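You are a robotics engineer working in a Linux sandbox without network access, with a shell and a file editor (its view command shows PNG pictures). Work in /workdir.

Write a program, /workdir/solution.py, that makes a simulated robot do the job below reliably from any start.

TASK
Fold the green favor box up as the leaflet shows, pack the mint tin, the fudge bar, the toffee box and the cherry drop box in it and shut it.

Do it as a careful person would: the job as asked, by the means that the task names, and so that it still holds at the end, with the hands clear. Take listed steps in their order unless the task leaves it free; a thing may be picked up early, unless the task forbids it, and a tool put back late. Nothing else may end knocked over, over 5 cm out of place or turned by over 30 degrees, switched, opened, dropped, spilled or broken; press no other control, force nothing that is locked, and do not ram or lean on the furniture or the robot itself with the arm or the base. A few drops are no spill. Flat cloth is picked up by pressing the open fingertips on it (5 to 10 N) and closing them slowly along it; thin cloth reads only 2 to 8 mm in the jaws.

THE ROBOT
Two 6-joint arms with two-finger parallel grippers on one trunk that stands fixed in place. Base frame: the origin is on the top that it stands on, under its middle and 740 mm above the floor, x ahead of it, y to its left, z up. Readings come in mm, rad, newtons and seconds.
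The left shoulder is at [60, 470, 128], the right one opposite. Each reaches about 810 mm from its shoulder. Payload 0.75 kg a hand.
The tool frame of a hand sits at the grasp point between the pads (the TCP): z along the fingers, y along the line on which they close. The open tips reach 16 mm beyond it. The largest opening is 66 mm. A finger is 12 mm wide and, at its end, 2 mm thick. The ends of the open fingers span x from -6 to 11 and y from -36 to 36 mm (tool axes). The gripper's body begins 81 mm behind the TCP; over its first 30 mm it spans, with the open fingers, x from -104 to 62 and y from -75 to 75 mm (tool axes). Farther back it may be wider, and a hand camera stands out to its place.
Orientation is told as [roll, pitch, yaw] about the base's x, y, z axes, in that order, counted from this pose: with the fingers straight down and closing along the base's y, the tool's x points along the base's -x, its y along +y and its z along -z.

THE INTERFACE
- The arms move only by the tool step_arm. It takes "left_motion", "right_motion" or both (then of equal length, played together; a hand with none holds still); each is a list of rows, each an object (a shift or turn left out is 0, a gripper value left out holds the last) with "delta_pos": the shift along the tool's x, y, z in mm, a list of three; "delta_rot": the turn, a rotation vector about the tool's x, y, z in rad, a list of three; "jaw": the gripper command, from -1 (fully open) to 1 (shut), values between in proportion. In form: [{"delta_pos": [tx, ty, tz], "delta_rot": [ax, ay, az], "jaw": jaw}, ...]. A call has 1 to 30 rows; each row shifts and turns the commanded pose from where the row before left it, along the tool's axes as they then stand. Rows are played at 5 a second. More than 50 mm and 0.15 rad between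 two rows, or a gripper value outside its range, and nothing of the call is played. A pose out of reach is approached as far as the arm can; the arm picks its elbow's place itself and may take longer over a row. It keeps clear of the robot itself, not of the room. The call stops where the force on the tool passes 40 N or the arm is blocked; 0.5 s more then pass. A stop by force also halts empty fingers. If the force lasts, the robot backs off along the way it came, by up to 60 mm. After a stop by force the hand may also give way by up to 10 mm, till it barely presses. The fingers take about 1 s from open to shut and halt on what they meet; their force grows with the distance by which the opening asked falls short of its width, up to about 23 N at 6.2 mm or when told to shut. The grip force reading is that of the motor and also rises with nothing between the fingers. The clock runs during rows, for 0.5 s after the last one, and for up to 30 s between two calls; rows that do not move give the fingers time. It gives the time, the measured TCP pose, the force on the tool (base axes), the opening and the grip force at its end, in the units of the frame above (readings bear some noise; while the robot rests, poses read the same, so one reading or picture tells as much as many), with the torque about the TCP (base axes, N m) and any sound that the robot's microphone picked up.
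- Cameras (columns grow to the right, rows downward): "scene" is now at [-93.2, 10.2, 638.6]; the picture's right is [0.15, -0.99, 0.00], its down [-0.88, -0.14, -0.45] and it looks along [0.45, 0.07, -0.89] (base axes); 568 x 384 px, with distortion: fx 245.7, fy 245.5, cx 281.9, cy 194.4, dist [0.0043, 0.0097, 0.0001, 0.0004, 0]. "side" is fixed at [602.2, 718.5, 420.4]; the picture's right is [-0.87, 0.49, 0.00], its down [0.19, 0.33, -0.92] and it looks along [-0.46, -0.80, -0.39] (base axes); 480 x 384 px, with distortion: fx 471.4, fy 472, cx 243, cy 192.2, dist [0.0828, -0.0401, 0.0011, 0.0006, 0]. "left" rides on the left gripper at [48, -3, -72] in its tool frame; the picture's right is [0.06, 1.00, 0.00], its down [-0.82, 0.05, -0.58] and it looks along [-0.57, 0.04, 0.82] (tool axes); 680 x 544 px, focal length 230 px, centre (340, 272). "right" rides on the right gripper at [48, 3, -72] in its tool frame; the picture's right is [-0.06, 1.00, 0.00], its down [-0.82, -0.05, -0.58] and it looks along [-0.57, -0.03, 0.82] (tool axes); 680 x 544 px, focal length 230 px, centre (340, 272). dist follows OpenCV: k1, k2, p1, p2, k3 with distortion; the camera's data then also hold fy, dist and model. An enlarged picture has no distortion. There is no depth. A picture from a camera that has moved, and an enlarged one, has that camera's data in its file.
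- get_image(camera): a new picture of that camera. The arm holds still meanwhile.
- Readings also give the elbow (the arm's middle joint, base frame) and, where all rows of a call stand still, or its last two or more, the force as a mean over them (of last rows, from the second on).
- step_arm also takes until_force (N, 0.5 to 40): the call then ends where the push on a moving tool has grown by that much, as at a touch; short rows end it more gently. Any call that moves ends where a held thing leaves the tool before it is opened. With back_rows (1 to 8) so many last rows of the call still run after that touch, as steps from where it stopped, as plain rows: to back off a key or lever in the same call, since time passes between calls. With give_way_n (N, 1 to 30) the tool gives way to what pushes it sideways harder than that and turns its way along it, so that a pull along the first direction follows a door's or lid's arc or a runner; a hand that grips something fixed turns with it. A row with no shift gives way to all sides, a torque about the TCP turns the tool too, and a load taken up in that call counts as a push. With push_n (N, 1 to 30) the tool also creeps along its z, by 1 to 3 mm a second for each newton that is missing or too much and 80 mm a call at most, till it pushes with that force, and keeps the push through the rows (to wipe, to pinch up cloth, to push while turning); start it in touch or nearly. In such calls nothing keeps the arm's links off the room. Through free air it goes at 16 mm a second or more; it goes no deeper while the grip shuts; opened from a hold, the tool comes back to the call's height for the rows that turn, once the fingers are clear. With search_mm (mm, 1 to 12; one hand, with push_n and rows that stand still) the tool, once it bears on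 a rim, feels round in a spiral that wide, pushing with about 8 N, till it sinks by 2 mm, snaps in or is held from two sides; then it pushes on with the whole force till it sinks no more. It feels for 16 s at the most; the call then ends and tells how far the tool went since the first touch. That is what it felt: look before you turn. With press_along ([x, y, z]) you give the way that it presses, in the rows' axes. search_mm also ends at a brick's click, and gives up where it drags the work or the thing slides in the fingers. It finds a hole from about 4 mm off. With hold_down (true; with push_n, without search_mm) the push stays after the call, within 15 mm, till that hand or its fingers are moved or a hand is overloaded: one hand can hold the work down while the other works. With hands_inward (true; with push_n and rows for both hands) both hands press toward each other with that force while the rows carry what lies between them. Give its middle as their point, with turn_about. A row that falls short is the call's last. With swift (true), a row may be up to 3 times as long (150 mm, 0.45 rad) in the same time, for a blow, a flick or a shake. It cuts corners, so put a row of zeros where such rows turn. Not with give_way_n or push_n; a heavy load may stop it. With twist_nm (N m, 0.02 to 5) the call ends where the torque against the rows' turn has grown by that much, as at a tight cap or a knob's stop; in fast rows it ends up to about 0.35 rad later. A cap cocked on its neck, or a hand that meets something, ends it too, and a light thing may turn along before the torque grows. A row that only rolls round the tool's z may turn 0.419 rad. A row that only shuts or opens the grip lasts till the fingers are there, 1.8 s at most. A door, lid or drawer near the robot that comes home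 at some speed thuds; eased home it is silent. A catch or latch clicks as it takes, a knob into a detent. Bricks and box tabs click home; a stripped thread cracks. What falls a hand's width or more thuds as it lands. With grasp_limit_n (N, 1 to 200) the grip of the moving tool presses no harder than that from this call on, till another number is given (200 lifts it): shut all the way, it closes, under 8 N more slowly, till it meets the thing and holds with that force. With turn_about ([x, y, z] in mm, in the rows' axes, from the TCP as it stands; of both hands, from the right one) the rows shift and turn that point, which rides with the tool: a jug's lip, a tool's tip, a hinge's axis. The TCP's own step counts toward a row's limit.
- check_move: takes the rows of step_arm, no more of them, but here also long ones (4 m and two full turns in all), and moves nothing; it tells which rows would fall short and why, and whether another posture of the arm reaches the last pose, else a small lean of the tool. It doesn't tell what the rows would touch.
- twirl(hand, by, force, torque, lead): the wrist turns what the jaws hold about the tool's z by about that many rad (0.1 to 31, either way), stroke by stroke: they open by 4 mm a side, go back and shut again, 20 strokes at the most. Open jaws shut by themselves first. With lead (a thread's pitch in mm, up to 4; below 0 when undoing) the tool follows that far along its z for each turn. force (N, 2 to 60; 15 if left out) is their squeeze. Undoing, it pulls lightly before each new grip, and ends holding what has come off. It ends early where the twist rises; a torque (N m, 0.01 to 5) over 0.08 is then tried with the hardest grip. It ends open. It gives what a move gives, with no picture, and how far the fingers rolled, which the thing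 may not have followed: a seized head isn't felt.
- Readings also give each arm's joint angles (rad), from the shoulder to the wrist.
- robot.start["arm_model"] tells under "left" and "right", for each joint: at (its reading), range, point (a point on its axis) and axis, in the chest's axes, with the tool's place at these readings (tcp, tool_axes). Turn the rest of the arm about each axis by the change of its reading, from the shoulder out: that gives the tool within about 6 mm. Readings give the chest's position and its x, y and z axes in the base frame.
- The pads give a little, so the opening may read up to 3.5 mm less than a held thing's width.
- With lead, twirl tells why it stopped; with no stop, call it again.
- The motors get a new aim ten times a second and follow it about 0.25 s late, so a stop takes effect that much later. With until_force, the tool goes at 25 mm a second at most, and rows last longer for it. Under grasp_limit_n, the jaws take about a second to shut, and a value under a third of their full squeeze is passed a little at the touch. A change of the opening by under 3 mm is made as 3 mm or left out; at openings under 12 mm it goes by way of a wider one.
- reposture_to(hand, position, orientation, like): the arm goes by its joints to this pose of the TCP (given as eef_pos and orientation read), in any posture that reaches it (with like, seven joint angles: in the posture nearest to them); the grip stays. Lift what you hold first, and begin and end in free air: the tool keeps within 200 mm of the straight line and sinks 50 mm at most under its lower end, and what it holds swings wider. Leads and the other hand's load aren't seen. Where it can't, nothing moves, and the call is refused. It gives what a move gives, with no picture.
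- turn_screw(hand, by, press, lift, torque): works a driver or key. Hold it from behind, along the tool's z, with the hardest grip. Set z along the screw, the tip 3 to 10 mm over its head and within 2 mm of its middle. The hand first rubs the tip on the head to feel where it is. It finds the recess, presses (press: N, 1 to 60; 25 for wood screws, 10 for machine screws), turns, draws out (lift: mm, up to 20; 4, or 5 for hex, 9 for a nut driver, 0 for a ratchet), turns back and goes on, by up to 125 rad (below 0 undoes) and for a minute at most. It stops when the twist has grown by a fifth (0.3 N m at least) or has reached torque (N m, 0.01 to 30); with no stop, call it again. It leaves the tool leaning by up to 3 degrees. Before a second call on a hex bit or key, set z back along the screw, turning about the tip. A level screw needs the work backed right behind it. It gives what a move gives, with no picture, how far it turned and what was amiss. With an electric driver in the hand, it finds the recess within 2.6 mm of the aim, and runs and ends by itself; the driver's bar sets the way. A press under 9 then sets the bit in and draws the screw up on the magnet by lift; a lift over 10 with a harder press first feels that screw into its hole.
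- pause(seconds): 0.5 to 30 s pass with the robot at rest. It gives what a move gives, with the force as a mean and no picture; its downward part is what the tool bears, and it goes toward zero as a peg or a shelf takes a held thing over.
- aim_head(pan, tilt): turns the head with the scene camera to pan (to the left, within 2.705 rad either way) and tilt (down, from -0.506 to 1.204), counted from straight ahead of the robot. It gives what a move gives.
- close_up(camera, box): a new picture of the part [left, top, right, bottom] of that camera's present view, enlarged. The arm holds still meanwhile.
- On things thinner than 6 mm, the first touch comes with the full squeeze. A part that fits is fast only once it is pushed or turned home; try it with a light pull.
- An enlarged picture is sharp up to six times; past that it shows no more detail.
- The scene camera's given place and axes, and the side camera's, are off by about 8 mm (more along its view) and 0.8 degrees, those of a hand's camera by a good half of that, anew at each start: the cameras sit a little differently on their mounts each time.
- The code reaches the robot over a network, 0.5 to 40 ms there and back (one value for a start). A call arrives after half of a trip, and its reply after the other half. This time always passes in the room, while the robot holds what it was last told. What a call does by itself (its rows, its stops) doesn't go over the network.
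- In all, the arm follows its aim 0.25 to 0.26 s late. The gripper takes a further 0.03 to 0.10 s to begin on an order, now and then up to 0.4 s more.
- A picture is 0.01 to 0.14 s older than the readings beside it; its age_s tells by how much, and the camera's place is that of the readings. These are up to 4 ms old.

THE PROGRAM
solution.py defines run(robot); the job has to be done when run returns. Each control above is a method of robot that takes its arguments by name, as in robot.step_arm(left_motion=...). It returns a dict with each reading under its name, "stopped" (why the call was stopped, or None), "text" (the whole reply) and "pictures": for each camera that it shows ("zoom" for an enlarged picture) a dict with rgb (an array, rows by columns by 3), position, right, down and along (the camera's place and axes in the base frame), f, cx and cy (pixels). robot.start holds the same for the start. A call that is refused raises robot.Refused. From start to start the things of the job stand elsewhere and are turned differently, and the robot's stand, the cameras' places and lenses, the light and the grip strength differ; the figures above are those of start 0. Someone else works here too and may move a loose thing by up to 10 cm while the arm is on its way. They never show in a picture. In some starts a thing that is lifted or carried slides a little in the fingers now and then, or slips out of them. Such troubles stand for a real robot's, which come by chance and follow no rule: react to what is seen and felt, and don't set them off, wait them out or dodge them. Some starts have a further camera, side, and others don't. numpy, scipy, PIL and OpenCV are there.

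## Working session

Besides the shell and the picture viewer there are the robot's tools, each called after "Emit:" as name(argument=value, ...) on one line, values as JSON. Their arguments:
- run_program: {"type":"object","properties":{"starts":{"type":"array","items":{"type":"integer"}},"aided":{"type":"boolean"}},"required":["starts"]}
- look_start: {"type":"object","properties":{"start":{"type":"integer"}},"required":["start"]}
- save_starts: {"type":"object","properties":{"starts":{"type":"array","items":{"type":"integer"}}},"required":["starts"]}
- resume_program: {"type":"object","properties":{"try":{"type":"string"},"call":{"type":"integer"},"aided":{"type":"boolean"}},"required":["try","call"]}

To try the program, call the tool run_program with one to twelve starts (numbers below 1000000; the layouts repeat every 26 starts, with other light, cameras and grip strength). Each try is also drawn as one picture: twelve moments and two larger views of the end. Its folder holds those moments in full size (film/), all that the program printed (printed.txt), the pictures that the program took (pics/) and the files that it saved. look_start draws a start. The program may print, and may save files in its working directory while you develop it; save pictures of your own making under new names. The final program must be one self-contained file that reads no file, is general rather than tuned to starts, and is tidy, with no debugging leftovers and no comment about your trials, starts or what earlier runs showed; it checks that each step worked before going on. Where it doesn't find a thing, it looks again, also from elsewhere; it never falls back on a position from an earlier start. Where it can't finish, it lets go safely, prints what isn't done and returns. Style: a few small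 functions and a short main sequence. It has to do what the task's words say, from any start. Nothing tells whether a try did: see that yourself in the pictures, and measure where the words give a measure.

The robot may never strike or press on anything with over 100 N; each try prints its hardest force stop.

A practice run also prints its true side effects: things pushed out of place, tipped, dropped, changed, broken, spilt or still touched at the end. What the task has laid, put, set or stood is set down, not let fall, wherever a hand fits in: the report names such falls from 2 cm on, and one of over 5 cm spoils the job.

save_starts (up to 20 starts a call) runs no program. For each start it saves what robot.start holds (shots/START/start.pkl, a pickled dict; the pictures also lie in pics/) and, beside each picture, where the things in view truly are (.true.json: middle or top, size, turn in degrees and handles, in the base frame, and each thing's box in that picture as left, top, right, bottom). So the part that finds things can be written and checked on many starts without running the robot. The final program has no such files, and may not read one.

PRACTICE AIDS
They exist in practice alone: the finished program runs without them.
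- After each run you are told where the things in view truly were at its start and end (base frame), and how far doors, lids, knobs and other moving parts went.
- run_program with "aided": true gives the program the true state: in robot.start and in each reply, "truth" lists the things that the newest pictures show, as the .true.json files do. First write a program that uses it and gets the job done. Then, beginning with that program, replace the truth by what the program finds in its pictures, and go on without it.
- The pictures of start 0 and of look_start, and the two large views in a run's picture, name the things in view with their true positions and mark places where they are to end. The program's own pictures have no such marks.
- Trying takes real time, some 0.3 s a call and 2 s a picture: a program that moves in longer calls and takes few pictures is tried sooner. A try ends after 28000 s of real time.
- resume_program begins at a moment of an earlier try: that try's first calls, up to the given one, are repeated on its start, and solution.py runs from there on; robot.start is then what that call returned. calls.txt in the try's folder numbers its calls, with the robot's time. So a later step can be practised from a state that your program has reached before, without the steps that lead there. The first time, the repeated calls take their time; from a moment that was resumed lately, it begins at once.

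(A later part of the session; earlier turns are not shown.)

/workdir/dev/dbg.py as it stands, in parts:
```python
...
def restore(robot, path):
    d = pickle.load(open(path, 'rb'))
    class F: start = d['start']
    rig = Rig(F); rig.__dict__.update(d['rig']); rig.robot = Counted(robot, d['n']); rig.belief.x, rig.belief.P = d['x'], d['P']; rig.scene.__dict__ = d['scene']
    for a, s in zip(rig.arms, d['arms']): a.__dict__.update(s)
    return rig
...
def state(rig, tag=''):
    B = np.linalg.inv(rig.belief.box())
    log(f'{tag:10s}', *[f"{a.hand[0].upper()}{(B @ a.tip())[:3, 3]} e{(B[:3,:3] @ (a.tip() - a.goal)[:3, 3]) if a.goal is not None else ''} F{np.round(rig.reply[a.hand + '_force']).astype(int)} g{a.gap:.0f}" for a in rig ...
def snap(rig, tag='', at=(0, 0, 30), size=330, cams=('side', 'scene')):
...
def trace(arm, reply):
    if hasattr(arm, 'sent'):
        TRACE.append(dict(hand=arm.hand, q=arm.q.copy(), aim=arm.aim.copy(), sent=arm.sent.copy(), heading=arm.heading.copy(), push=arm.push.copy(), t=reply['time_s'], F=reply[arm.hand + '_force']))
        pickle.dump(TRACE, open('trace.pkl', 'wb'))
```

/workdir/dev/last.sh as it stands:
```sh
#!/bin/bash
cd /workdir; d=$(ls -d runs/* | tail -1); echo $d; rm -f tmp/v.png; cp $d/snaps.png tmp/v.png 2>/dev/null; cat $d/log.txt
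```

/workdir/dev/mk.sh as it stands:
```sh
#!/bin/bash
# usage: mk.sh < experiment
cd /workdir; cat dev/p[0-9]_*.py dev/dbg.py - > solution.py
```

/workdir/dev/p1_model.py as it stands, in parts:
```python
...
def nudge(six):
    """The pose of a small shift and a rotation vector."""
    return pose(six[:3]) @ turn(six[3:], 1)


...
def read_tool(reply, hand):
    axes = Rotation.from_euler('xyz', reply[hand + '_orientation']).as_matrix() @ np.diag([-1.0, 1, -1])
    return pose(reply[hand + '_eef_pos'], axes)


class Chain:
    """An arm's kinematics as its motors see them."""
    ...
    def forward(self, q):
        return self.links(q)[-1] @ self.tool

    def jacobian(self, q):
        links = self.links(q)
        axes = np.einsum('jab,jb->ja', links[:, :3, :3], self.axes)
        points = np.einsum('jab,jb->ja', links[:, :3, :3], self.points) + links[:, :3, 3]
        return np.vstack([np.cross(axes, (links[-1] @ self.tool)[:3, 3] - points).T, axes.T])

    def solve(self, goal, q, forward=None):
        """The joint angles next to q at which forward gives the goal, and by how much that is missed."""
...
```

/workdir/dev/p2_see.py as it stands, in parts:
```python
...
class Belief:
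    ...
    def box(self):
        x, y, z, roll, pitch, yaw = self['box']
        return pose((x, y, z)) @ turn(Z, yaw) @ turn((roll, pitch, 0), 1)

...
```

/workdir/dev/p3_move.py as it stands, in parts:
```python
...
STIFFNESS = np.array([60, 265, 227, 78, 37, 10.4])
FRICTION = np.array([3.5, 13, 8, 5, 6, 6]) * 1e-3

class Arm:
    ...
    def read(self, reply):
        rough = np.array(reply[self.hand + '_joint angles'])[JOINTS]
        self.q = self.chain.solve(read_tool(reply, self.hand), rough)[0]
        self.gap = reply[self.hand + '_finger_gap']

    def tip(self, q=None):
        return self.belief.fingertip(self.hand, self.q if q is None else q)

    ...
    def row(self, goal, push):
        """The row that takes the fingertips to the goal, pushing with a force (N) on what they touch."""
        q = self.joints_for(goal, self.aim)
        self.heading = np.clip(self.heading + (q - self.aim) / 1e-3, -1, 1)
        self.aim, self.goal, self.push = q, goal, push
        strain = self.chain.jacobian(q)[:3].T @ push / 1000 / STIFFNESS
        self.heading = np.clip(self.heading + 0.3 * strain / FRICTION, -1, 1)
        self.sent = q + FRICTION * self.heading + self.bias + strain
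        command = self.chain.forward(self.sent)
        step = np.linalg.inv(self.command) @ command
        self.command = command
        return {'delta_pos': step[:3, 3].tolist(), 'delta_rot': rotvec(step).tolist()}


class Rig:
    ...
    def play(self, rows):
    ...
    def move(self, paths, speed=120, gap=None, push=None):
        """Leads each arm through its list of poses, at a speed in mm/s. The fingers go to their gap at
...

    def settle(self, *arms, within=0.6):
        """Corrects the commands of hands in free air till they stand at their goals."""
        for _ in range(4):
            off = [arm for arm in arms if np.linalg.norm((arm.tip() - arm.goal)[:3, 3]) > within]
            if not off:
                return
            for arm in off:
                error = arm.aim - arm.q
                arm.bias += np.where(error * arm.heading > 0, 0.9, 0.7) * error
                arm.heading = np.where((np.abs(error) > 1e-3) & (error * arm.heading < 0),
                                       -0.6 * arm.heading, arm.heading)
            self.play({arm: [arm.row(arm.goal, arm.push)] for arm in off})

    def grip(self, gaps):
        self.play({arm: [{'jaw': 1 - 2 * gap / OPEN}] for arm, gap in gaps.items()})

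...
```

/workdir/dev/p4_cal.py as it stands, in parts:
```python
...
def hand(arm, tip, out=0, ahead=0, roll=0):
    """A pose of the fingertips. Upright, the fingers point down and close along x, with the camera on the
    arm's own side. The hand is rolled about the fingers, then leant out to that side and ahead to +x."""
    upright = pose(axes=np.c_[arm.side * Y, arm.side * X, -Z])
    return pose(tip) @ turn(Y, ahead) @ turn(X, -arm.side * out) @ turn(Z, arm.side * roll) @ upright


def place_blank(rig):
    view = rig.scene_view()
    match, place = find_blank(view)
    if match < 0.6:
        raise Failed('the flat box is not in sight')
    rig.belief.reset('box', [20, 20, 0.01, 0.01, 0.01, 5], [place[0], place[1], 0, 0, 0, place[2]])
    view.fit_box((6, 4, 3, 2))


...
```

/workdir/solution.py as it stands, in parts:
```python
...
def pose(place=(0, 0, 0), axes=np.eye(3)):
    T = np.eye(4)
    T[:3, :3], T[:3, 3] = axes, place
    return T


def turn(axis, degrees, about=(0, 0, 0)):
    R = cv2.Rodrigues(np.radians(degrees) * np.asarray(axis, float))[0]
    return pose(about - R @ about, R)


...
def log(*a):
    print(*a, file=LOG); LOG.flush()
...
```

```bash
cd /workdir; python3 - <<'E'
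import pickle, numpy as np
np.set_printoptions(precision=1, suppress=True, linewidth=200)
T=pickle.load(open('runs/010_start24/trace.pkl','rb'))
for h in ('left','right'):
    print(h)
    for t in [t for t in T if t['hand']==h][:31]:
        print(round(t['t'],1), (t['q']-t['sent'])*1000, t['heading'].round(0).astype(int), np.degrees(t['q']).round(0).astype(int))
E
```

```text
left
3.1 [ 1.4 12.  -4.9 -5.9  5.4  1.6] [-1 -1  1  1 -1 -1] [ 47 -12 118  15  60 -29]
6.5 [  4.2 -13.9   9.7  -2.2  -3.9  -8.1] [-1  1 -1  1  1  1] [ 31  10 107  38  73  -9]
9.2 [ -4.8 -17.6  14.4   6.1  -8.5 -12.8] [ 1  1 -1 -1  1  1] [ 48  15 101  13  66  47]
14.1 [  5.3 -18.9  -8.   -5.6  -5.4   5.2] [-1  1  1  1  1 -1] [  43   -6  144   83   35 -119]
17.9 [ -2.9  14.4  11.1 -10.4  -8.9   6.3] [ 1 -1 -1 -1  1  1] [ 70 -13 135 -11  31 -87]
21.5 [  9.6 -18.9  10.6 -14.9  -4.4   3.7] [-1  1 -1  1  1  1] [ 58  -3 117  11  52 -39]
23.4 [  1.8 -15.1  -8.9 -19.1   7.9   4.8] [-1  1  1  1 -1 -1] [ 57  -1 131  51  25 -76]
24.5 [ 4.5 14.6 12.6 -9.  -7.9 11.2] [-1 -1 -1 -1  1  1] [ 57  -3 130  45  26 -69]
26.1 [  3.7 -15.1  -7.7 -12.5   1.2   6.7] [-1  1  1  1 -1 -1] [ 57   1 132  58  22 -83]
27.4 [  6.6  18.2  12.2   9.3 -10.2 -10.1] [-1 -1 -1 -1  1  1] [ 55   1 130  52  26 -78]
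29.0 [ -6.6  21.9 -13.5  -2.4  12.5  -5.7] [ 1 -1  1 -1 -1  1] [ 60  -2 132  50  23 -73]
30.4 [  9.8  12.2  -5.5 -14.2  -9.6  13.3] [-1 -1  1  1  1 -1] [ 56  -3 134  52  25 -78]
32.0 [ -2.6 -17.4  13.2  -1.9   1.6  -2.6] [ 1  1 -1 -1 -1  1] [ 59   1 129  50  24 -73]
32.8 [ 12.8  12.8  -2.9 -13.5 -13.1  14.5] [-1 -1  1 -1  1  1] [ 58  -3 130  45  26 -69]
33.8 [  7.1 -20.7  -5.  -12.8   4.2  10.6] [-1  1  1  1 -1 -1] [ 57   1 133  58  23 -83]
34.7 [11.8 14.3  8.6 -0.1 -9.4 10.4] [-1 -1 -1 -1  1  1] [ 55   0 130  52  26 -77]
35.7 [ -4.2  26.1 -12.7   7.9   4.2 -13.2] [ 1 -1  1 -1 -1  1] [ 60  -1 133  51  23 -74]
36.4 [ 12.2  14.9  -3.5   2.4 -15.1  -2.3] [-1 -1  1  1  1 -1] [ 56  -3 134  53  25 -79]
37.4 [ -2.4 -14.7  15.   13.8  -4.5 -18. ] [ 1  1 -1 -1 -1  1] [ 59   1 129  50  23 -74]
41.1 [  7.7 -11.2   8.1 -12.5  -8.3  -1.5] [-1  1 -1  1  1  1] [ 66  12 104   0  62  67]
42.3 [ 3.9 25.5  4.9 -3.5  0.2 -1. ] [-1 -1 -1  0  1  1] [ 65  11 102   0  65  67]
43.8 [  0.8 -12.4  -9.9  -8.    4.5   1.9] [-1  1  1  1 -1 -1] [ 65  13 105   0  59  66]
45.2 [ 5.8 18.9  7.9 -7.2 -6.3  5.2] [-1 -1 -1  1  1 -1] [ 64  13 102   0  62  64]
46.7 [-7.8 24.7 -3.6 -0.8 -1.7 -9.4] [ 1 -1  1 -1 -1  1] [ 67  12 105   0  61  68]
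48.1 [  7.1  22.7  -7.3 -15.5   3.8  12. ] [-1 -1  1  1 -1 -1] [ 65  10 107   0  61  66]
49.6 [  1.  -13.1   7.9  -3.9  -4.2   4.7] [ 1  1 -1 -1  1  1] [ 66  14 100   0  63  68]
50.4 [ 8.6 20.7 -2.7 -7.5 -8.1  8.5] [-1 -1  1  0  1 -1] [ 66  11 103   0  64  67]
51.3 [  8.5 -18.8  -5.1 -14.5   8.2  11.7] [-1  1  1  1 -1 -1] [ 66  13 105   0  59  67]
52.0 [ 8.9 11.6  8.1 -4.8 -4.6 13.1] [-1 -1 -1  1  1 -1] [ 64  13 102   0  62  65]
53.0 [-1.7 24.5 -3.   0.3  0.5 -4.8] [ 1 -1  1 -1 -1  1] [ 68  11 105   0  61  69]
53.7 [  8.1  22.   -0.2 -12.6  -5.8   9.6] [-1 -1  1  1 -1 -1] [ 65  10 108   0  60  66]
right
3.1 [  2.7  13.8 -10.1  -4.    6.8   7.1] [-1 -1  1  1 -1 -1] [ 48 -12 118  15  61 -28]
6.5 [  1.7 -13.1   7.1  -3.   -1.8  -8.5] [-1  1 -1  1  1  1] [ 32   9 108  40  70 -10]
9.2 [ -2.4 -17.1  15.7   5.  -13.6  -8.8] [ 1  1 -1 -1  1  1] [ 49  14 101  15  63  45]
14.1 [  2.8 -15.1  -8.    6.9  -2.2  -5.9] [-1  1  1  1  1 -1] [  44   -6  144   85   32 -121]
17.9 [  2.5  13.7  13.  -17.5  -7.9  15.7] [ 1 -1 -1 -1  1  1] [ 71 -13 135 -10  28 -89]
21.5 [  3.8 -17.   10.3 -11.5  -5.5   1.5] [-1  1 -1  1  1  1] [ 59  -4 117  13  49 -41]
23.4 [  5.2 -16.5 -17.8 -31.    8.5  27.2] [-1  1  1  1 -1 -1] [ 52  -3 133  55  29 -89]
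24.5 [-1.6 14.7  9.8  2.  -2.6 -6.9] [-1 -1 -1 -1  1  1] [ 51  -5 132  52  31 -85]
26.1 [  1.3 -20.   -8.7  -9.6   0.4   6.7] [-1  1  1  1 -1 -1] [ 51  -1 134  61  26 -96]
27.4 [ 5.9 15.1  8.2  1.3 -8.9 -1.9] [-1 -1 -1 -1  1  1] [ 49  -1 131  56  30 -91]
29.0 [ -1.8  16.8 -13.3 -18.2   3.5  11.1] [ 1 -1  1  1 -1  1] [ 54  -5 135  56  27 -88]
30.4 [ 2.7 13.1 -5.2  8.  -9.3 -4.9] [-1 -1  1  1  1 -1] [ 49  -5 136  58  30 -93]
32.0 [ -4.9 -22.    9.5  -8.1   6.8   2.7] [ 1  1 -1 -1 -1  1] [ 53  -2 131  55  27 -87]
32.8 [ 3.6 14.9 -9.8 -5.3 -4.2  1.6] [-1 -1  1 -1  1  1] [ 52  -5 132  52  30 -84]
33.8 [  2.4 -20.2 -13.  -22.9   4.4  22.6] [-1  1  1  1 -1 -1] [ 51  -1 134  61  27 -95]
34.7 [  3.5   9.4   8.7 -14.6  -2.   17.3] [-1 -1 -1 -1  1  1] [ 49  -2 131  55  30 -90]
35.7 [ -1.5  13.9 -12.2 -19.2   7.4  15.3] [ 1 -1  1  1 -1  1] [ 54  -5 135  56  27 -87]
36.4 [ 8.2 13.2 -8.6 -6.  -9.1 14.8] [-1 -1  1  1  1 -1] [ 50  -5 136  57  30 -92]
37.4 [ -4.1 -17.6   8.3   7.    6.1  -7.1] [ 1  1 -1 -1 -1  1] [ 54  -1 131  56  27 -88]
41.1 [  6.6 -14.3   3.3 -12.   -1.7   4.8] [-1  1 -1  1  1  1] [ 63   8 108   2  58  56]
42.3 [ 3.1 22.1  4.3 -0.8 -0.   1.3] [-1 -1 -1  0  1  1] [ 63   7 107   2  60  56]
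43.8 [  2.3 -12.1 -18.2  -7.8  13.5   5.9] [-1  1  1  1 -1 -1] [ 63   9 109   3  55  56]
45.2 [  5.3 -12.2   6.1  -6.1  -2.2   7.7] [-1  1 -1  1  1 -1] [ 61   9 106   3  58  54]
46.7 [ -1.4  26.6 -15.6  -6.3   7.6   1.1] [ 1 -1  1 -1 -1  1] [ 65   7 110   2  57  58]
48.1 [  7.5  22.5 -14.7 -10.2   6.4  11.9] [-1 -1  1  1 -1 -1] [ 62   6 111   2  57  55]
49.6 [ -1.8 -14.9   5.8  -3.5   0.7  -0.9] [ 1  1 -1 -1  1  1] [ 64  10 105   2  59  57]
50.4 [  1.4  24.3 -14.3  -5.7   0.2   6.3] [-1 -1  1  0  1 -1] [ 63   7 106   2  60  56]
51.3 [ -0.7 -12.9 -18.7 -10.4  14.4   6.3] [-1  1  1  1 -1 -1] [ 63   9 109   2  55  56]
52.0 [ -1.4 -13.    6.2  -5.5   3.8   3. ] [-1  1 -1  1  1 -1] [ 61   9 106   3  59  54]
53.0 [ -3.4  25.2 -18.4  -4.6  15.    0.6] [ 1 -1  1 -1 -1  1] [ 65   7 109   2  57  58]
53.7 [  6.8  26.3 -19.3  -9.5  11.4  13.2] [-1 -1  1  1 -1 -1] [ 62   7 111   3  57  55]
```

```bash
cd /workdir; cat > dev/fr1.py <<'E'
import pickle, numpy as np, sys
exec(open('dev/p1_model.py').read())
from scipy.optimize import least_squares
np.set_printoptions(precision=1, suppress=True, linewidth=200)
T=pickle.load(open('runs/010_start24/trace.pkl','rb'))
st=pickle.load(open('runs/010_start24/ck_cal.pkl','rb'))['start']
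for h in ('left','right'):
    ch=Chain(st,h); C0=read_tool(st,h); D=[t for t in T if t['hand']==h][:31]
    print(h, st[h+'_eef_pos'], st[h+'_orientation'])
    def res(p):
        M=C0@nudge(p[:6])@np.linalg.inv(C0)
        r=[]
        for t in D:
            s=ch.solve(M@ch.forward(t['sent']),t['sent'])[0]
            r.append((t['q']-s)*1000+p[6:12]*t['heading']-p[12:18]*USE)
        return np.array(r)
    for USE in (0,1):
        s=least_squares(lambda p: np.r_[res(p).ravel(),p[12:]*1e-3],np.zeros(18),diff_step=None,x_scale=1,loss='soft_l1',f_scale=3,jac=lambda p: np.array([(np.r_[res(p+d).ravel(),(p+d)[12:]*1e-3]-np.r_[res(p-d).ravel(),(p-d)[12:]*1e-3])/0.4 for d in np.eye(18)*0.2]).T,max_nfev=8)
        print(s.x[:3],s.x[3:6]*17.45,s.x[6:12],s.x[12:],res(s.x).std(0))
    print(res(s.x)[6:19].T)
E
python3 dev/fr1.py
```

```text
left [336.0, 113.6, 206.6] [0.008, 0.003, 0.0]
[0.5 0.1 0.4] [-3.2 -4.1  0.6] [ 5.4 16.7  8.   5.4  5.4  5.9] [0. 0. 0. 0. 0. 0.] [3.  4.1 3.3 6.1 4.2 7.3]
[ 0.6  0.6 -2.8] [ 3.  -7.2 -0.7] [ 5.5 16.6  7.9  5.8  5.6  6. ] [ 0.   7.   0.7 -0.1  0.5 -2. ] [2.9 4.1 3.2 5.8 4.2 7.2]
[[ -3.5  -0.2  -3.1  -0.3  -3.    2.7   1.4   5.4   0.4   4.8  -0.5   5.    1.7]
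 [  1.1  -2.2   1.    1.6   4.7  -4.6  -1.3  -4.   -4.6  -2.4   8.9  -1.8   1.3]
 [ -3.1   2.5  -1.9   2.1  -7.7   0.3   3.2   2.9   0.9  -1.5  -6.9   2.3   4.9]
 [ -7.2  -7.8  -1.7   8.8  -0.6  -3.   -0.7 -12.4  -2.   -0.6   9.7  13.7  15. ]
 [  6.1   1.4  -0.5  -1.   11.   -0.2  -0.2  -3.8   2.6  -0.2   2.7  -5.6  -6.3]
 [ -3.6  13.9  -0.5  -5.8  -3.5   5.5   0.3  17.2   3.5  14.8 -11.  -10.1 -15.2]]
right [331.7, -123.0, 206.3] [-0.011, 0.007, 0.002]
[-0.6  0.4 -1.1] [ 0.8 -3.8  1.8] [ 2.4 14.2  9.6  2.4  4.9  3. ] [0. 0. 0. 0. 0. 0.] [2.5 4.8 3.8 7.7 3.9 7.8]
[  2.7   1.1 -11.2] [-17.7 -15.4  -1.7] [ 2.9 15.6 10.7  4.3  6.4  4.3] [-8.6 20.5  4.   2.   1.9 -7.3] [2.4 3.9 3.2 6.8 4.  7. ]
[[  1.3  -5.6  -2.4   2.5  -0.3  -1.4  -2.6  -0.4  -1.3   0.1  -0.1   4.2  -1.8]
 [  0.3  -0.1  -2.8   0.8   2.   -1.1  -5.6   0.2  -3.   -4.9  -1.   -1.   -1.1]
 [ -5.3   1.1   3.8  -0.8  -0.4   7.1   1.1   2.8  -0.6  -0.3   0.7   3.7  -0.2]
 [-19.6   4.5   2.    2.   -4.   17.   -2.8  -2.9 -11.3 -13.9  -4.9   3.   12.4]
 [  3.4   5.1  -4.5  -1.9  -0.5  -1.7   1.9   3.4  -0.5   5.1   3.5  -1.5   1.2]
 [ 15.2  -9.7  -5.7  -3.3   5.4 -15.4  -2.3  -1.3  10.1  15.8   9.5   4.4 -12.1]]
```

```bash
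cd /workdir; python3 - <<'E'
import re
s=open('dev/p3_move.py').read()
s=s.replace("FRICTION = np.array([3.5, 13, 8, 5, 6, 6]) * 1e-3","FRICTION = np.array([4, 16, 9, 4, 5, 4]) * 1e-3")
s=s.replace("""        self.heading = np.clip(self.heading + (q - self.aim) / 1e-3, -1, 1)
""","""        self.heading = np.clip(self.heading + (q - self.aim) / 1e-3, -1, 1)
        self.bias *= np.exp(-np.abs(q - self.aim) / 0.04)
""")
a=s.index("    def settle"); b=s.index("    def grip")
s=s[:a]+'''    def settle(self, *arms, within=0.7):
        """Corrects the commands of hands in free air till they stand at their goals."""
        for _ in range(5):
            off = [arm for arm in arms if np.linalg.norm((arm.tip() - arm.goal)[:3, 3]) > within]
            if not off:
                return
            for arm in off:
                error = arm.aim - arm.q
                matters = np.linalg.norm(arm.chain.jacobian(arm.q)[:3], axis=0) * np.abs(error) > within / 2
                back = matters & (error * arm.heading < 0)
                arm.heading = np.where(back, np.sign(error), arm.heading)
                arm.bias = np.where(back, -0.35 * FRICTION * arm.heading, arm.bias + 0.9 * error * matters)
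            self.play({arm: [arm.row(arm.goal, arm.push)] for arm in off})

'''+s[b:]
open('dev/p3_move.py','w').write(s)
E
dev/mk.sh <<'E'
def experiment(robot):
    rig = restore(robot, '/workdir/runs/010_start24/ck_cal.pkl'); L, R = rig.arms
    B = rig.belief.box()
    hold = lambda z: B @ hand(L, (-10, 10, z), 35, -10, 90)
    def fin(r, a, y=-22, lean=28): return B @ hand(R, (54 + r * np.cos(np.radians(a)), y, r * np.sin(np.radians(a))), 30, lean, 0)
    rig.move({L: [B @ hand(L, (-10, 20, 30), 35, -10, 0)], R: [B @ hand(R, (120, -40, 40), 30, 28)]}, gap={R: 0})
    rig.move({L: [B @ hand(L, (-10, 10, 14), 35, -10, 0)], R: [fin(63, 8)]})
    rig.settle(L, R); state(rig, 'settled')
    rig.move({L: [B @ hand(L, (-10, 10, 5), 35, -10, 0)]}, push={L: (0, 0, -8)}, speed=40); state(rig, 'hold')
    rig.move({R: [fin(61, 0)]}, push={R: (0, 0, -1)}, speed=30); state(rig, 'down')
    rig.move({R: [fin(55.5, 0)]}, speed=30); state(rig, 'touch')
    d = lambda a, n: B[:3, :3] @ (-n * np.array([np.cos(np.radians(a)), 0, np.sin(np.radians(a))]))
    rig.move({R: [fin(55.5, 0)]}, push={R: d(0, 4)}, speed=30); snap(rig, 'press', (100, -20, 10), 150, ('side',))
    for a in (10, 20, 35, 50):
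        rig.move({R: [fin(55, a)]}, push={R: d(a, 4)}, speed=30); snap(rig, f'a{a}', (80, -20, 20), 150, ('side',))
    rig.move({R: [fin(70, 35)]}, speed=30); snap(rig, 'release', (80, -20, 20), 150, ('side',))
E
```

```text
(no output)
```

Emit:
resume_program(try="010_start24", call=20, aided=true)

```text
start 24: the program ran to its end; ended at 39 s after 22 calls; force stops 0; side effects: favour box is still touched; picture: runs/011_start24/film.png
truly, at the start (base frame, mm): green favor box middle [223.0, -11.0, 2.0], turned 93.0 degrees; mint tin middle [26.0, -306.0, 9.0], turned 116.0 degrees; green favor box inside top [219.0, -11.0, 3.0], turned 93.0 degrees; fudge bar middle [167.0, -274.0, 9.0], turned -66.0 degrees; toffee box middle [62.0, 231.0, 9.0], turned -8.0 degrees; cherry drop box middle [72.0, 339.0, 9.0], turned 111.0 degrees; green favor box left front ear middle [308.0, -120.0, 2.0], turned to -0.0 degrees (shut 90.0, open 0.0); green favor box right front ear middle [296.0, 107.0, 2.0], turned to -0.0 degrees (shut 90.0, open 0.0); green favor box left outer wall middle [230.0, -131.0, 2.0], turned to -0.0 degrees (shut 90.0, open 0.0); green favor box left wall top middle [231.0, -161.0, 2.0], turned to 0.0 degrees (shut 90.0, open 0.0); green favor box left inner wall middle [233.0, -190.0, 2.0], turned to 0.0 degrees (shut 90.0, open 0.0); green favor box right outer wall middle [216.0, 109.0, 2.0], turned to -0.0 degrees (shut 90.0, open 0.0); green favor box right wall top middle [215.0, 139.0, 2.0], turned to 0.0 degrees (shut 90.0, open 0.0); green favor box front wall middle [303.0, -7.0, 2.0], turned to 0.0 degrees (shut 90.0, open 0.0); green favor box right inner wall middle [213.0, 168.0, 2.0], turned to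 0.0 degrees (shut 90.0, open 0.0); green favor box left back ear middle [150.0, -129.0, 2.0], turned to 0.0 degrees (shut 90.0, open 0.0)
truly, at the end (base frame, mm): green favor box middle [220.0, -13.0, 2.0], turned 91.0 degrees; mint tin middle [26.0, -306.0, 9.0], turned 116.0 degrees; green favor box inside top [216.0, -13.0, 3.0], turned 91.0 degrees; fudge bar middle [167.0, -274.0, 9.0], turned -66.0 degrees; toffee box middle [62.0, 231.0, 9.0], turned -8.0 degrees; cherry drop box middle [72.0, 339.0, 9.0], turned 111.0 degrees; green favor box front wall middle [300.0, -11.0, 2.0], turned to 0.3 degrees (shut 90.0, open 0.0); green favor box back wall middle [139.0, -15.0, 2.0], turned to 0.1 degrees (shut 90.0, open 0.0); green favor box right outer wall middle [217.0, 107.0, 2.0], turned to 0.0 degrees (shut 90.0, open 0.0); green favor box left front ear middle [302.0, -124.0, 2.0], turned to 0.0 degrees (shut 90.0, open 0.0); green favor box right back ear middle [138.0, 98.0, 2.0], turned to 0.0 degrees (shut 90.0, open 0.0); green favor box right front ear middle [296.0, 102.0, 2.0], turned to 0.0 degrees (shut 90.0, open 0.0); green favor box right wall top middle [216.0, 137.0, 2.0], turned to -0.0 degrees (shut 90.0, open 0.0); green favor box left outer wall middle [223.0, -133.0, 2.0], turned to 0.0 degrees (shut 90.0, open 0.0); green favor box left back ear middle [144.0, -128.0, 2.0], turned to 0.0 degrees (shut 90.0, open 0.0); green favor box lid middle [61.0, -17.0, 2.0], turned to -0.0 degrees (shut 90.0, open 0.0)
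truly, parts that move: green favor box left front ear turns from 90 (shut) to 0 (open) degrees: -0 at the start, -0 to -0 on the way, 0 at the end; green favor box right front ear turns from 90 (shut) to 0 (open) degrees: -0 at the start, -0 to -0 on the way, 0 at the end; green favor box left outer wall turns from 90 (shut) to 0 (open) degrees: -0 at the start, -0 to -0 on the way, 0 at the end; green favor box left wall top turns from 90 (shut) to 0 (open) degrees: 0 at the start, 0 to 0 on the way, 0 at the end; green favor box left inner wall turns from 90 (shut) to 0 (open) degrees: 0 at the start, 0 to 0 on the way, 0 at the end; green favor box right outer wall turns from 90 (shut) to 0 (open) degrees: -0 at the start, -0 to -0 on the way, 0 at the end; green favor box right wall top turns from 90 (shut) to 0 (open) degrees: 0 at the start, 0 to 0 on the way, -0 at the end; green favor box front wall turns from 90 (shut) to 0 (open) degrees: 0 at the start, 0 to 3.1 on the way, 0.3 at the end
```

```bash
cd /workdir; dev/last.sh
```

```text
runs/011_start24
settled    L[-9.3 10.  13.4] e[ 0.7 -0.  -0.6] F[ 0 -1 -2] g66 R[115.6 -22.3   8.1] e[-0.8 -0.3 -0.7] F[ 4  4 -4] g0 | box[223.0, -11.0, 2.0]y3t0
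hold       L[-8.9 12.  10.7] e[1.1 2.  5.7] F[ 1 -1 20] g65 R[115.6 -22.    9.1] e[-0.8  0.   0.3] F[ 6  5 -3] g0 | box[223.0, -11.0, 2.0]y3t0
down       L[-9.  12.  10.6] e[1.  2.  5.6] F[ 0  0 24] g65 R[115.6 -21.1   3.4] e[0.6 0.9 3.4] F[1 0 3] g0 | box[223.0, -11.0, 2.0]y3t0
touch      L[-9.  12.1 10.6] e[1.  2.1 5.6] F[ 0 -1 24] g65 R[113.4 -21.4   2.7] e[3.9 0.6 2.7] F[ 9  6 -1] g0 | box[223.0, -11.0, 2.0]y3t0
press      L[-9.5 11.8 10.5] e[0.5 1.8 5.5] F[-1  0 24] g66 R[107.4 -21.    2.5] e[-2.1  1.   2.5] F[15  1  0] g0 | box[222.0, -12.0, 2.0]y3t0
a10        L[-10.4  11.8  10.9] e[-0.4  1.8  5.9] F[-2  2 25] g66 R[105.4 -23.5   5.6] e[-2.8 -1.5 -4. ] F[17  5 -4] g0 | box[221.0, -13.0, 2.0]y2t0 front=3
a20        L[-11.3  11.7  10.7] e[-1.3  1.7  5.7] F[-2  1 23] g66 R[ 89.3 -18.9   9.5] e[-16.3   3.1  -9.3] F[ 7  7 -3] g0 | box[220.0, -13.0, 2.0]y1t0
a35        L[-11.2  11.7  10.7] e[-1.2  1.7  5.7] F[-2  1 24] g66 R[ 84.  -18.9  19.4] e[-15.    3.1 -12.2] F[ 6  8 -3] g0 | box[220.0, -13.0, 2.0]y1t0
a50        L[-11.3  11.7  10.7] e[-1.3  1.7  5.7] F[-2  1 23] g66 R[ 77.7 -21.3  29.3] e[-11.7   0.7 -12.8] F[ 8  8 -3] g0 | box[220.0, -13.0, 2.0]y1t0
release    L[-11.2  11.7  10.7] e[-1.2  1.7  5.7] F[-1  1 23] g66 R[112.2 -22.5  38.8] e[ 0.9 -0.5 -1.3] F[-8 -6  0] g0 | box[220.0, -13.0, 2.0]y1t0
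```

View /workdir/tmp/v.png

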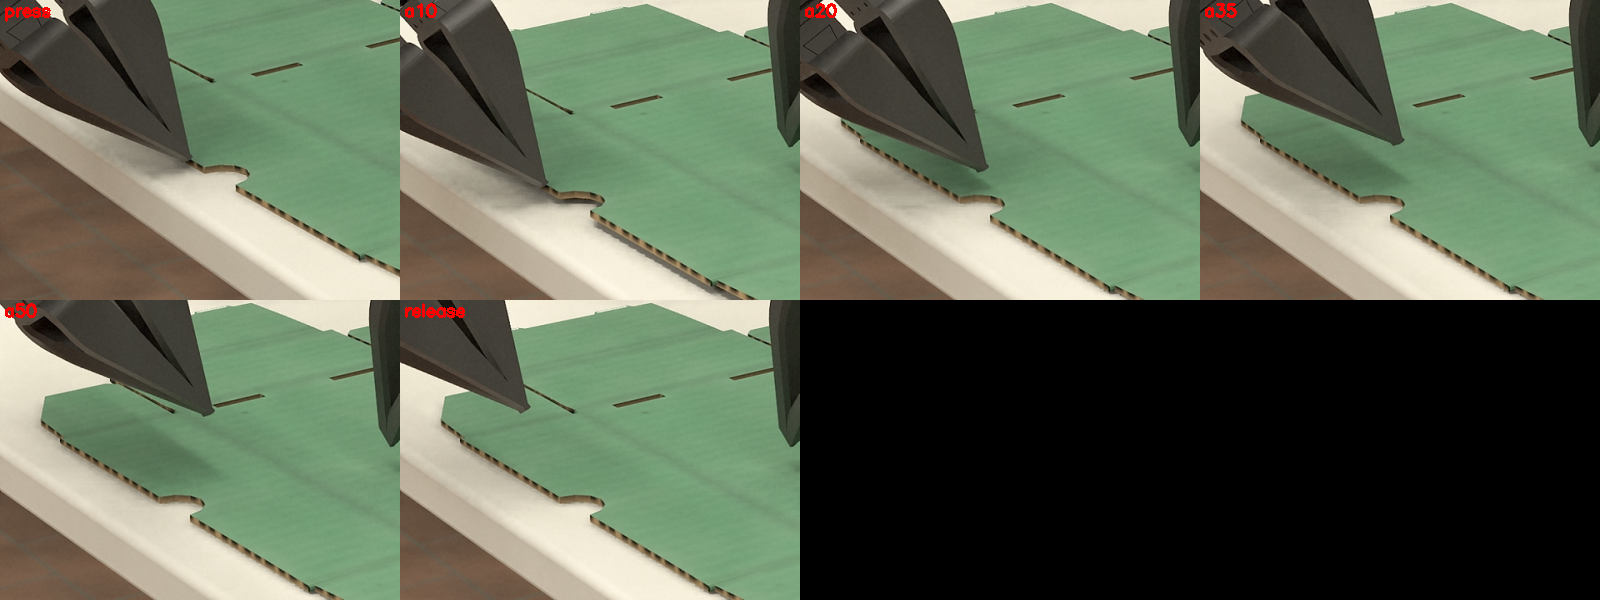

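```bash
cd /workdir; python3 - <<'E'
s=open('dev/p4_cal.py').read()
s=s.replace('''def place_blank''','''def grasp(tip, bearing, lean, roll=0):
    """A pose of the fingertips. The hand leans from upright toward a bearing. At roll 0 the fingers close
    across that bearing, with the camera underneath."""
    return pose(tip) @ turn(Z, bearing) @ turn(Y, lean) @ turn(Z, roll) @ turn(X, 180)


def place_blank''')
open('dev/p4_cal.py','w').write(s)
E
dev/mk.sh <<'E'
def experiment(robot):
    rig = restore(robot, '/workdir/runs/010_start24/ck_cal.pkl'); L, R = rig.arms
    B = rig.belief.box(); V = lambda v: B[:3, :3] @ np.array(v, float)
    hold = lambda z: B @ grasp((-10, 0, z), 135, 35, 0)
    def fin(r, a, y=-30): return B @ grasp((54 + r * np.cos(np.radians(a)), y, 1.5 + r * np.sin(np.radians(a))), -15, 35, -90) @ pose((0, 33, 0))
    log(fin(60, 0), hold(0))
    rig.move({L: [hold(40)], R: [fin(70, 40)]})
    rig.move({L: [hold(12)], R: [fin(63, 6)]})
    rig.settle(L, R); state(rig, 'settled')
    rig.move({L: [hold(5)]}, push={L: (0, 0, -10)}, speed=40); state(rig, 'hold')
    rig.move({R: [fin(60, -1)]}, push={R: (0, 0, -1)}, speed=30); state(rig, 'down')
    rig.move({R: [fin(55, -1)]}, speed=30); state(rig, 'touch')
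    d = lambda a, n: V(-n * np.array([np.cos(np.radians(a)), 0, np.sin(np.radians(a))]))
    rig.move({R: [fin(55, -1)], L: [hold(5)]}, push={R: d(0, 9), L: V((5, 0, -10))}, speed=30); snap(rig, 'press', (100, -20, 10), 150, ('side',))
    for a in (12, 25, 40):
        rig.move({R: [fin(55, a)]}, push={R: d(a / 2, 9)}, speed=40); state(rig, f'a{a}')
    snap(rig, 'up', (80, -20, 20), 150, ('side',))
    rig.move({R: [fin(70, 35)], L: [hold(5)]}, speed=30, push={L: (0, 0, -8)}); snap(rig, 'release', (80, -20, 20), 150, ('side',))
E
python3 - <<'E'
exec(open('/workdir/solution.py').read())
print(grasp((0,0,0),-15,35,-90)@pose((0,33,0)))
E
```

```text
[[ -0.3  -0.8  -0.6 -26.1]
 [ -1.    0.2   0.1   7. ]
 [ -0.    0.6  -0.8  18.9]
 [  0.    0.    0.    1. ]]
```

Emit:
resume_program(try="010_start24", call=20, aided=true)

```text
start 24: the program ran to its end; ended at 35 s after 13 calls; force stops 1, the hardest at 40 N; side effects: none; picture: runs/012_start24/film.png
truly, at the start (base frame, mm): green favor box middle [223.0, -11.0, 2.0], turned 93.0 degrees; mint tin middle [26.0, -306.0, 9.0], turned 116.0 degrees; green favor box inside top [219.0, -11.0, 3.0], turned 93.0 degrees; fudge bar middle [167.0, -274.0, 9.0], turned -66.0 degrees; toffee box middle [62.0, 231.0, 9.0], turned -8.0 degrees; cherry drop box middle [72.0, 339.0, 9.0], turned 111.0 degrees; green favor box left front ear middle [308.0, -120.0, 2.0], turned to -0.0 degrees (shut 90.0, open 0.0); green favor box right front ear middle [296.0, 107.0, 2.0], turned to -0.0 degrees (shut 90.0, open 0.0); green favor box left outer wall middle [230.0, -131.0, 2.0], turned to -0.0 degrees (shut 90.0, open 0.0); green favor box left wall top middle [231.0, -161.0, 2.0], turned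 to 0.0 degrees (shut 90.0, open 0.0); green favor box left inner wall middle [233.0, -190.0, 2.0], turned to 0.0 degrees (shut 90.0, open 0.0); green favor box right outer wall middle [216.0, 109.0, 2.0], turned to -0.0 degrees (shut 90.0, open 0.0); green favor box right wall top middle [215.0, 139.0, 2.0], turned to 0.0 degrees (shut 90.0, open 0.0); green favor box front wall middle [303.0, -7.0, 2.0], turned to 0.0 degrees (shut 90.0, open 0.0); green favor box right inner wall middle [213.0, 168.0, 2.0], turned to 0.0 degrees (shut 90.0, open 0.0); green favor box left back ear middle [150.0, -129.0, 2.0], turned to 0.0 degrees (shut 90.0, open 0.0)
truly, at the end (base frame, mm): green favor box middle [216.0, -9.0, 2.0], turned 89.0 degrees; mint tin middle [26.0, -306.0, 9.0], turned 116.0 degrees; green favor box inside top [212.0, -9.0, 3.0], turned 89.0 degrees; fudge bar middle [167.0, -274.0, 9.0], turned -66.0 degrees; toffee box middle [62.0, 231.0, 9.0], turned -8.0 degrees; cherry drop box middle [72.0, 339.0, 9.0], turned 111.0 degrees; green favor box front wall middle [296.0, -10.0, 2.0], turned to 1.0 degrees (shut 90.0, open 0.0); green favor box back wall middle [135.0, -8.0, 2.0], turned to 0.2 degrees (shut 90.0, open 0.0); green favor box left front ear middle [294.0, -124.0, 2.0], turned to 0.3 degrees (shut 90.0, open 0.0); green favor box right outer wall middle [218.0, 111.0, 2.0], turned to 1.0 degrees (shut 90.0, open 0.0); green favor box left outer wall middle [214.0, -129.0, 2.0], turned to 0.1 degrees (shut 90.0, open 0.0); green favor box right back ear middle [138.0, 105.0, 2.0], turned to 0.0 degrees (shut 90.0, open 0.0); green favor box right front ear middle [297.0, 103.0, 2.0], turned to 0.0 degrees (shut 90.0, open 0.0); green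 favor box left back ear middle [135.0, -122.0, 2.0], turned to 0.4 degrees (shut 90.0, open 0.0); green favor box right wall top middle [218.0, 141.0, 3.0], turned to -0.1 degrees (shut 90.0, open 0.0); green favor box lid middle [57.0, -7.0, 2.0], turned to -0.2 degrees (shut 90.0, open 0.0)
truly, parts that move: green favor box left front ear turns from 90 (shut) to 0 (open) degrees: -0 at the start, -0 to 0.3 on the way, 0.3 at the end; green favor box right front ear turns from 90 (shut) to 0 (open) degrees: -0 at the start, -0 to -0 on the way, 0 at the end; green favor box left outer wall turns from 90 (shut) to 0 (open) degrees: -0 at the start, -0 to 0.4 on the way, 0.1 at the end; green favor box left wall top turns from 90 (shut) to 0 (open) degrees: 0 at the start, 0 to 0 on the way, 0 at the end; green favor box left inner wall turns from 90 (shut) to 0 (open) degrees: 0 at the start, 0 to 0 on the way, 0 at the end; green favor box right outer wall turns from 90 (shut) to 0 (open) degrees: -0 at the start, -0 to 1 on the way, 1 at the end; green favor box right wall top turns from 90 (shut) to 0 (open) degrees: 0 at the start, -0.1 to 0 on the way, -0.1 at the end; green favor box front wall turns from 90 (shut) to 0 (open) degrees: 0 at the start, 0 to 1 on the way, 1 at the end
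```

```bash
cd /workdir; dev/last.sh
```

```text
runs/012_start24
[[ -0.2  -0.8  -0.6 312.8]
 [ -1.    0.2   0.1 -32.6]
 [  0.    0.6  -0.8  20.4]
 [  0.    0.    0.    1. ]] [[ -0.6   0.7   0.4 214. ]
 [  0.6   0.7  -0.4 -13.8]
 [ -0.6  -0.   -0.8   0. ]
 [  0.    0.    0.    1. ]]
settled    L[-10.6   0.3  10.9] e[-0.6  0.3 -1.1] F[ 0  2 -2] g66 R[ 90.8 -23.4  26. ] e[ 0.2 -0.4 -1. ] F[10 11 -2] g66 | box[223.0, -11.0, 2.0]y3t0
hold       L[-9.9  1.7  5.6] e[0.1 1.7 0.6] F[-1 -2 21] g66 R[ 90.9 -23.6  26.2] e[ 0.3 -0.6 -0.8] F[ 9 11 -1] g66 | box[223.0, -11.0, 2.0]y3t0
down       L[-9.9  1.7  5.6] e[0.1 1.7 0.6] F[-2 -2 19] g66 R[ 87.9 -21.6  23. ] e[0.  1.4 3.6] F[7 7 1] g66 | box[223.0, -11.0, 2.0]y3t0
touch      L[-9.9  1.7  5.6] e[0.1 1.7 0.6] F[-2 -1 20] g66 R[ 84.1 -22.4  19.8] e[1.2 0.6 0.3] F[10 10  0] g66 | box[223.0, -11.0, 2.0]y3t0
press      L[-10.5   2.9   6.2] e[-0.5  2.9  1.2] F[-14  -2  22] g65 R[ 75.3 -24.1  20.5] e[-7.6 -1.1  1.1] F[22  5 -3] g66 | box[219.0, -10.0, 2.0]y1t0
Traceback (most recent call last):
  File "solution.py", line 646, in run
    try: experiment(robot)
         ~~~~~~~~~~^^^^^^^
  File "solution.py", line 668, in experiment
    rig.move({R: [fin(55, a)]}, push={R: d(a / 2, 9)}, speed=40); state(rig, f'a{a}')
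    ~~~~~~~~^^^^^^^^^^^^^^^^^^^^^^^^^^^^^^^^^^^^^^^^^^^^^^^^^^^^
  File "solution.py", line 498, in move
    self.play(rows)
    ~~~~~~~~~^^^^^^
  File "solution.py", line 479, in play
    raise Failed('a move was stopped: ' + str(self.reply['stopped']))
<run_path>.Failed: a move was stopped: stopped in row 2 (left hand): the force on the tool passed its limit at 40 N (the readings are from after the stop); the commanded pose is now the measured one
```

```bash
cd /workdir; dev/mk.sh <<'E'
def experiment(robot):
    rig = restore(robot, '/workdir/runs/010_start24/ck_cal.pkl'); L, R = rig.arms
    B = rig.belief.box(); V = lambda v: B[:3, :3] @ np.array(v, float)
    hold = lambda z: B @ grasp((-10, 0, z), 135, 35, 0)
    def fin(r, a, y=-25): return B @ grasp((54 + r * np.cos(np.radians(a)), y, 1.5 + r * np.sin(np.radians(a))), -15, 35, -90) @ pose((0, 33, 0))
    rig.move({L: [hold(40)], R: [fin(70, 40)]})
    rig.move({L: [hold(12)], R: [fin(63, 6)]})
    rig.settle(L, R); state(rig, 'settled')
    rig.move({L: [hold(5)]}, push={L: (0, 0, -11)}, speed=40); state(rig, 'hold')
    rig.move({R: [fin(60, -2)]}, push={R: (0, 0, -1)}, speed=30); state(rig, 'down')
    rig.move({R: [fin(54, -2)]}, speed=30); state(rig, 'touch')
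    d = lambda a, n: V(-n * np.array([np.cos(np.radians(a)), 0, np.sin(np.radians(a))]))
    rig.move({R: [fin(54, -2)]}, push={R: d(0, 4)}, speed=30); snap(rig, 'press', (100, -20, 10), 120, ('side',))
    for a in (6, 12, 20, 30, 40):
        rig.move({R: [fin(54, a)]}, push={R: d(a / 2, 4)}, speed=40); state(rig, f'a{a}')
    snap(rig, 'up', (80, -20, 20), 150, ('side',))
    rig.move({R: [fin(70, 35)]}, speed=30); snap(rig, 'release', (80, -20, 20), 150, ('side',))
E
```

```text
(no output)
```

Emit:
resume_program(try="010_start24", call=20, aided=true)

```text
start 24: the program ran to its end; ended at 38 s after 20 calls; force stops 0; side effects: favour box is still touched; picture: runs/013_start24/film.png
truly, at the start (base frame, mm): green favor box middle [223.0, -11.0, 2.0], turned 93.0 degrees; mint tin middle [26.0, -306.0, 9.0], turned 116.0 degrees; green favor box inside top [219.0, -11.0, 3.0], turned 93.0 degrees; fudge bar middle [167.0, -274.0, 9.0], turned -66.0 degrees; toffee box middle [62.0, 231.0, 9.0], turned -8.0 degrees; cherry drop box middle [72.0, 339.0, 9.0], turned 111.0 degrees; green favor box left front ear middle [308.0, -120.0, 2.0], turned to -0.0 degrees (shut 90.0, open 0.0); green favor box right front ear middle [296.0, 107.0, 2.0], turned to -0.0 degrees (shut 90.0, open 0.0); green favor box left outer wall middle [230.0, -131.0, 2.0], turned to -0.0 degrees (shut 90.0, open 0.0); green favor box left wall top middle [231.0, -161.0, 2.0], turned to 0.0 degrees (shut 90.0, open 0.0); green favor box left inner wall middle [233.0, -190.0, 2.0], turned to 0.0 degrees (shut 90.0, open 0.0); green favor box right outer wall middle [216.0, 109.0, 2.0], turned to -0.0 degrees (shut 90.0, open 0.0); green favor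 box right wall top middle [215.0, 139.0, 2.0], turned to 0.0 degrees (shut 90.0, open 0.0); green favor box front wall middle [303.0, -7.0, 2.0], turned to 0.0 degrees (shut 90.0, open 0.0); green favor box right inner wall middle [213.0, 168.0, 2.0], turned to 0.0 degrees (shut 90.0, open 0.0); green favor box left back ear middle [150.0, -129.0, 2.0], turned to 0.0 degrees (shut 90.0, open 0.0)
truly, at the end (base frame, mm): green favor box middle [222.0, -12.0, 2.0], turned 92.0 degrees; mint tin middle [26.0, -306.0, 9.0], turned 116.0 degrees; green favor box inside top [218.0, -12.0, 3.0], turned 92.0 degrees; fudge bar middle [167.0, -274.0, 9.0], turned -66.0 degrees; toffee box middle [62.0, 231.0, 9.0], turned -8.0 degrees; cherry drop box middle [72.0, 339.0, 9.0], turned 111.0 degrees; green favor box back wall middle [141.0, -15.0, 2.0], turned to 0.1 degrees (shut 90.0, open 0.0); green favor box front wall middle [302.0, -9.0, 2.0], turned to 0.0 degrees (shut 90.0, open 0.0); green favor box right outer wall middle [217.0, 108.0, 2.0], turned to 0.3 degrees (shut 90.0, open 0.0); green favor box left front ear middle [306.0, -122.0, 2.0], turned to 0.0 degrees (shut 90.0, open 0.0); green favor box right back ear middle [138.0, 98.0, 2.0], turned to 0.0 degrees (shut 90.0, open 0.0); green favor box left outer wall middle [227.0, -132.0, 2.0], turned to 0.0 degrees (shut 90.0, open 0.0); green favor box left back ear middle [147.0, -129.0, 2.0], turned to 0.0 degrees (shut 90.0, open 0.0); green favor box right front ear middle [297.0, 104.0, 2.0], turned to 0.0 degrees (shut 90.0, open 0.0); green favor box right wall top middle [216.0, 138.0, 2.0], turned to -0.0 degrees (shut 90.0, open 0.0); green favor box lid middle [63.0, -18.0, 2.0], turned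 to -0.0 degrees (shut 90.0, open 0.0)
truly, parts that move: green favor box left front ear turns from 90 (shut) to 0 (open) degrees: -0 at the start, -0 to -0 on the way, 0 at the end; green favor box right front ear turns from 90 (shut) to 0 (open) degrees: -0 at the start, -0 to -0 on the way, 0 at the end; green favor box left outer wall turns from 90 (shut) to 0 (open) degrees: -0 at the start, -0 to -0 on the way, 0 at the end; green favor box left wall top turns from 90 (shut) to 0 (open) degrees: 0 at the start, 0 to 0 on the way, 0 at the end; green favor box left inner wall turns from 90 (shut) to 0 (open) degrees: 0 at the start, 0 to 0 on the way, 0 at the end; green favor box right outer wall turns from 90 (shut) to 0 (open) degrees: -0 at the start, -0 to 0.3 on the way, 0.3 at the end; green favor box right wall top turns from 90 (shut) to 0 (open) degrees: 0 at the start, 0 to 0 on the way, -0 at the end; green favor box front wall turns from 90 (shut) to 0 (open) degrees: 0 at the start, 0 to 6 on the way, 0 at the end
```

```bash
cd /workdir; dev/last.sh
```

```text
runs/013_start24
settled    L[-10.    0.7  11.3] e[ 0.   0.7 -0.7] F[ 0 -4 -1] g66 R[ 90.4 -19.9  25.9] e[-0.2 -1.9 -1.2] F[ 9 10 -2] g66 | box[223.0, -11.0, 2.0]y3t0
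hold       L[-8.2  3.   5.9] e[1.8 3.  0.9] F[-5  0 22] g66 R[ 90.9 -20.   26.5] e[ 0.4 -2.  -0.5] F[ 8 10 -1] g66 | box[224.0, -11.0, 2.0]y3t0
down       L[-8.2  3.   5.9] e[1.8 3.  0.9] F[-3  0 23] g66 R[ 86.8 -17.   19.7] e[-1.1  1.   1.4] F[7 7 1] g66 | box[224.0, -11.0, 2.0]y3t0
touch      L[-8.2  3.   5.9] e[1.8 3.  0.9] F[-4 -1 22] g66 R[ 83.5 -18.   19.7] e[1.6 0.  1.1] F[12 10  1] g66 | box[224.0, -11.0, 2.0]y3t0
press      L[-8.3  2.9  5.9] e[1.7 2.9 0.9] F[-5  1 24] g66 R[ 81.1 -18.2  19.3] e[-0.7 -0.2  0.8] F[19 11 -1] g66 | box[223.0, -11.0, 2.0]y3t0
a6         L[-9.   2.5  5.8] e[1.  2.5 0.8] F[-3  1 21] g66 R[ 80.  -19.   24.9] e[-1.6 -1.  -1.1] F[10 -1 -3] g66 | box[223.0, -12.0, 2.0]y3t0 front=6
a12        L[-9.1  2.5  5.8] e[0.9 2.5 0.8] F[-4  1 22] g66 R[ 79.9 -19.   25.3] e[-0.8 -1.  -6.3] F[12  2 -5] g66 | box[223.0, -12.0, 2.0]y3t0 front=6
a20        L[-9.6  2.3  5.7] e[0.4 2.3 0.7] F[-2  0 21] g66 R[ 61.8 -13.3  32.2] e[-16.9   4.7  -6.7] F[ 8 11 -1] g66 | box[222.0, -12.0, 2.0]y2t0
a30        L[-9.5  2.3  5.7] e[0.5 2.3 0.7] F[-4  0 22] g66 R[ 57.7 -14.2  37.5] e[-16.9   3.8  -9.9] F[ 8 11 -2] g66 | box[222.0, -12.0, 2.0]y2t0
a40        L[-9.5  2.3  5.7] e[0.5 2.3 0.7] F[-4 -1 21] g66 R[ 53.6 -15.8  43.9] e[-15.7   2.2 -11.2] F[ 9 10 -1] g66 | box[222.0, -12.0, 2.0]y2t0
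up         L[-9.5  2.3  5.7] e[0.5 2.3 0.7] F[-4 -1 21] g66 R[ 53.6 -15.8  43.9] e[-15.7   2.2 -11.2] F[ 9 10 -1] g66 | box[222.0, -12.0, 2.0]y2t0
release    L[-9.5  2.3  5.7] e[0.5 2.3 0.7] F[-4  0 21] g66 R[ 88.1 -20.1  57.7] e[ 2.9 -2.1 -2.9] F[ -9 -10   0] g66 | box[222.0, -12.0, 2.0]y2t0
```

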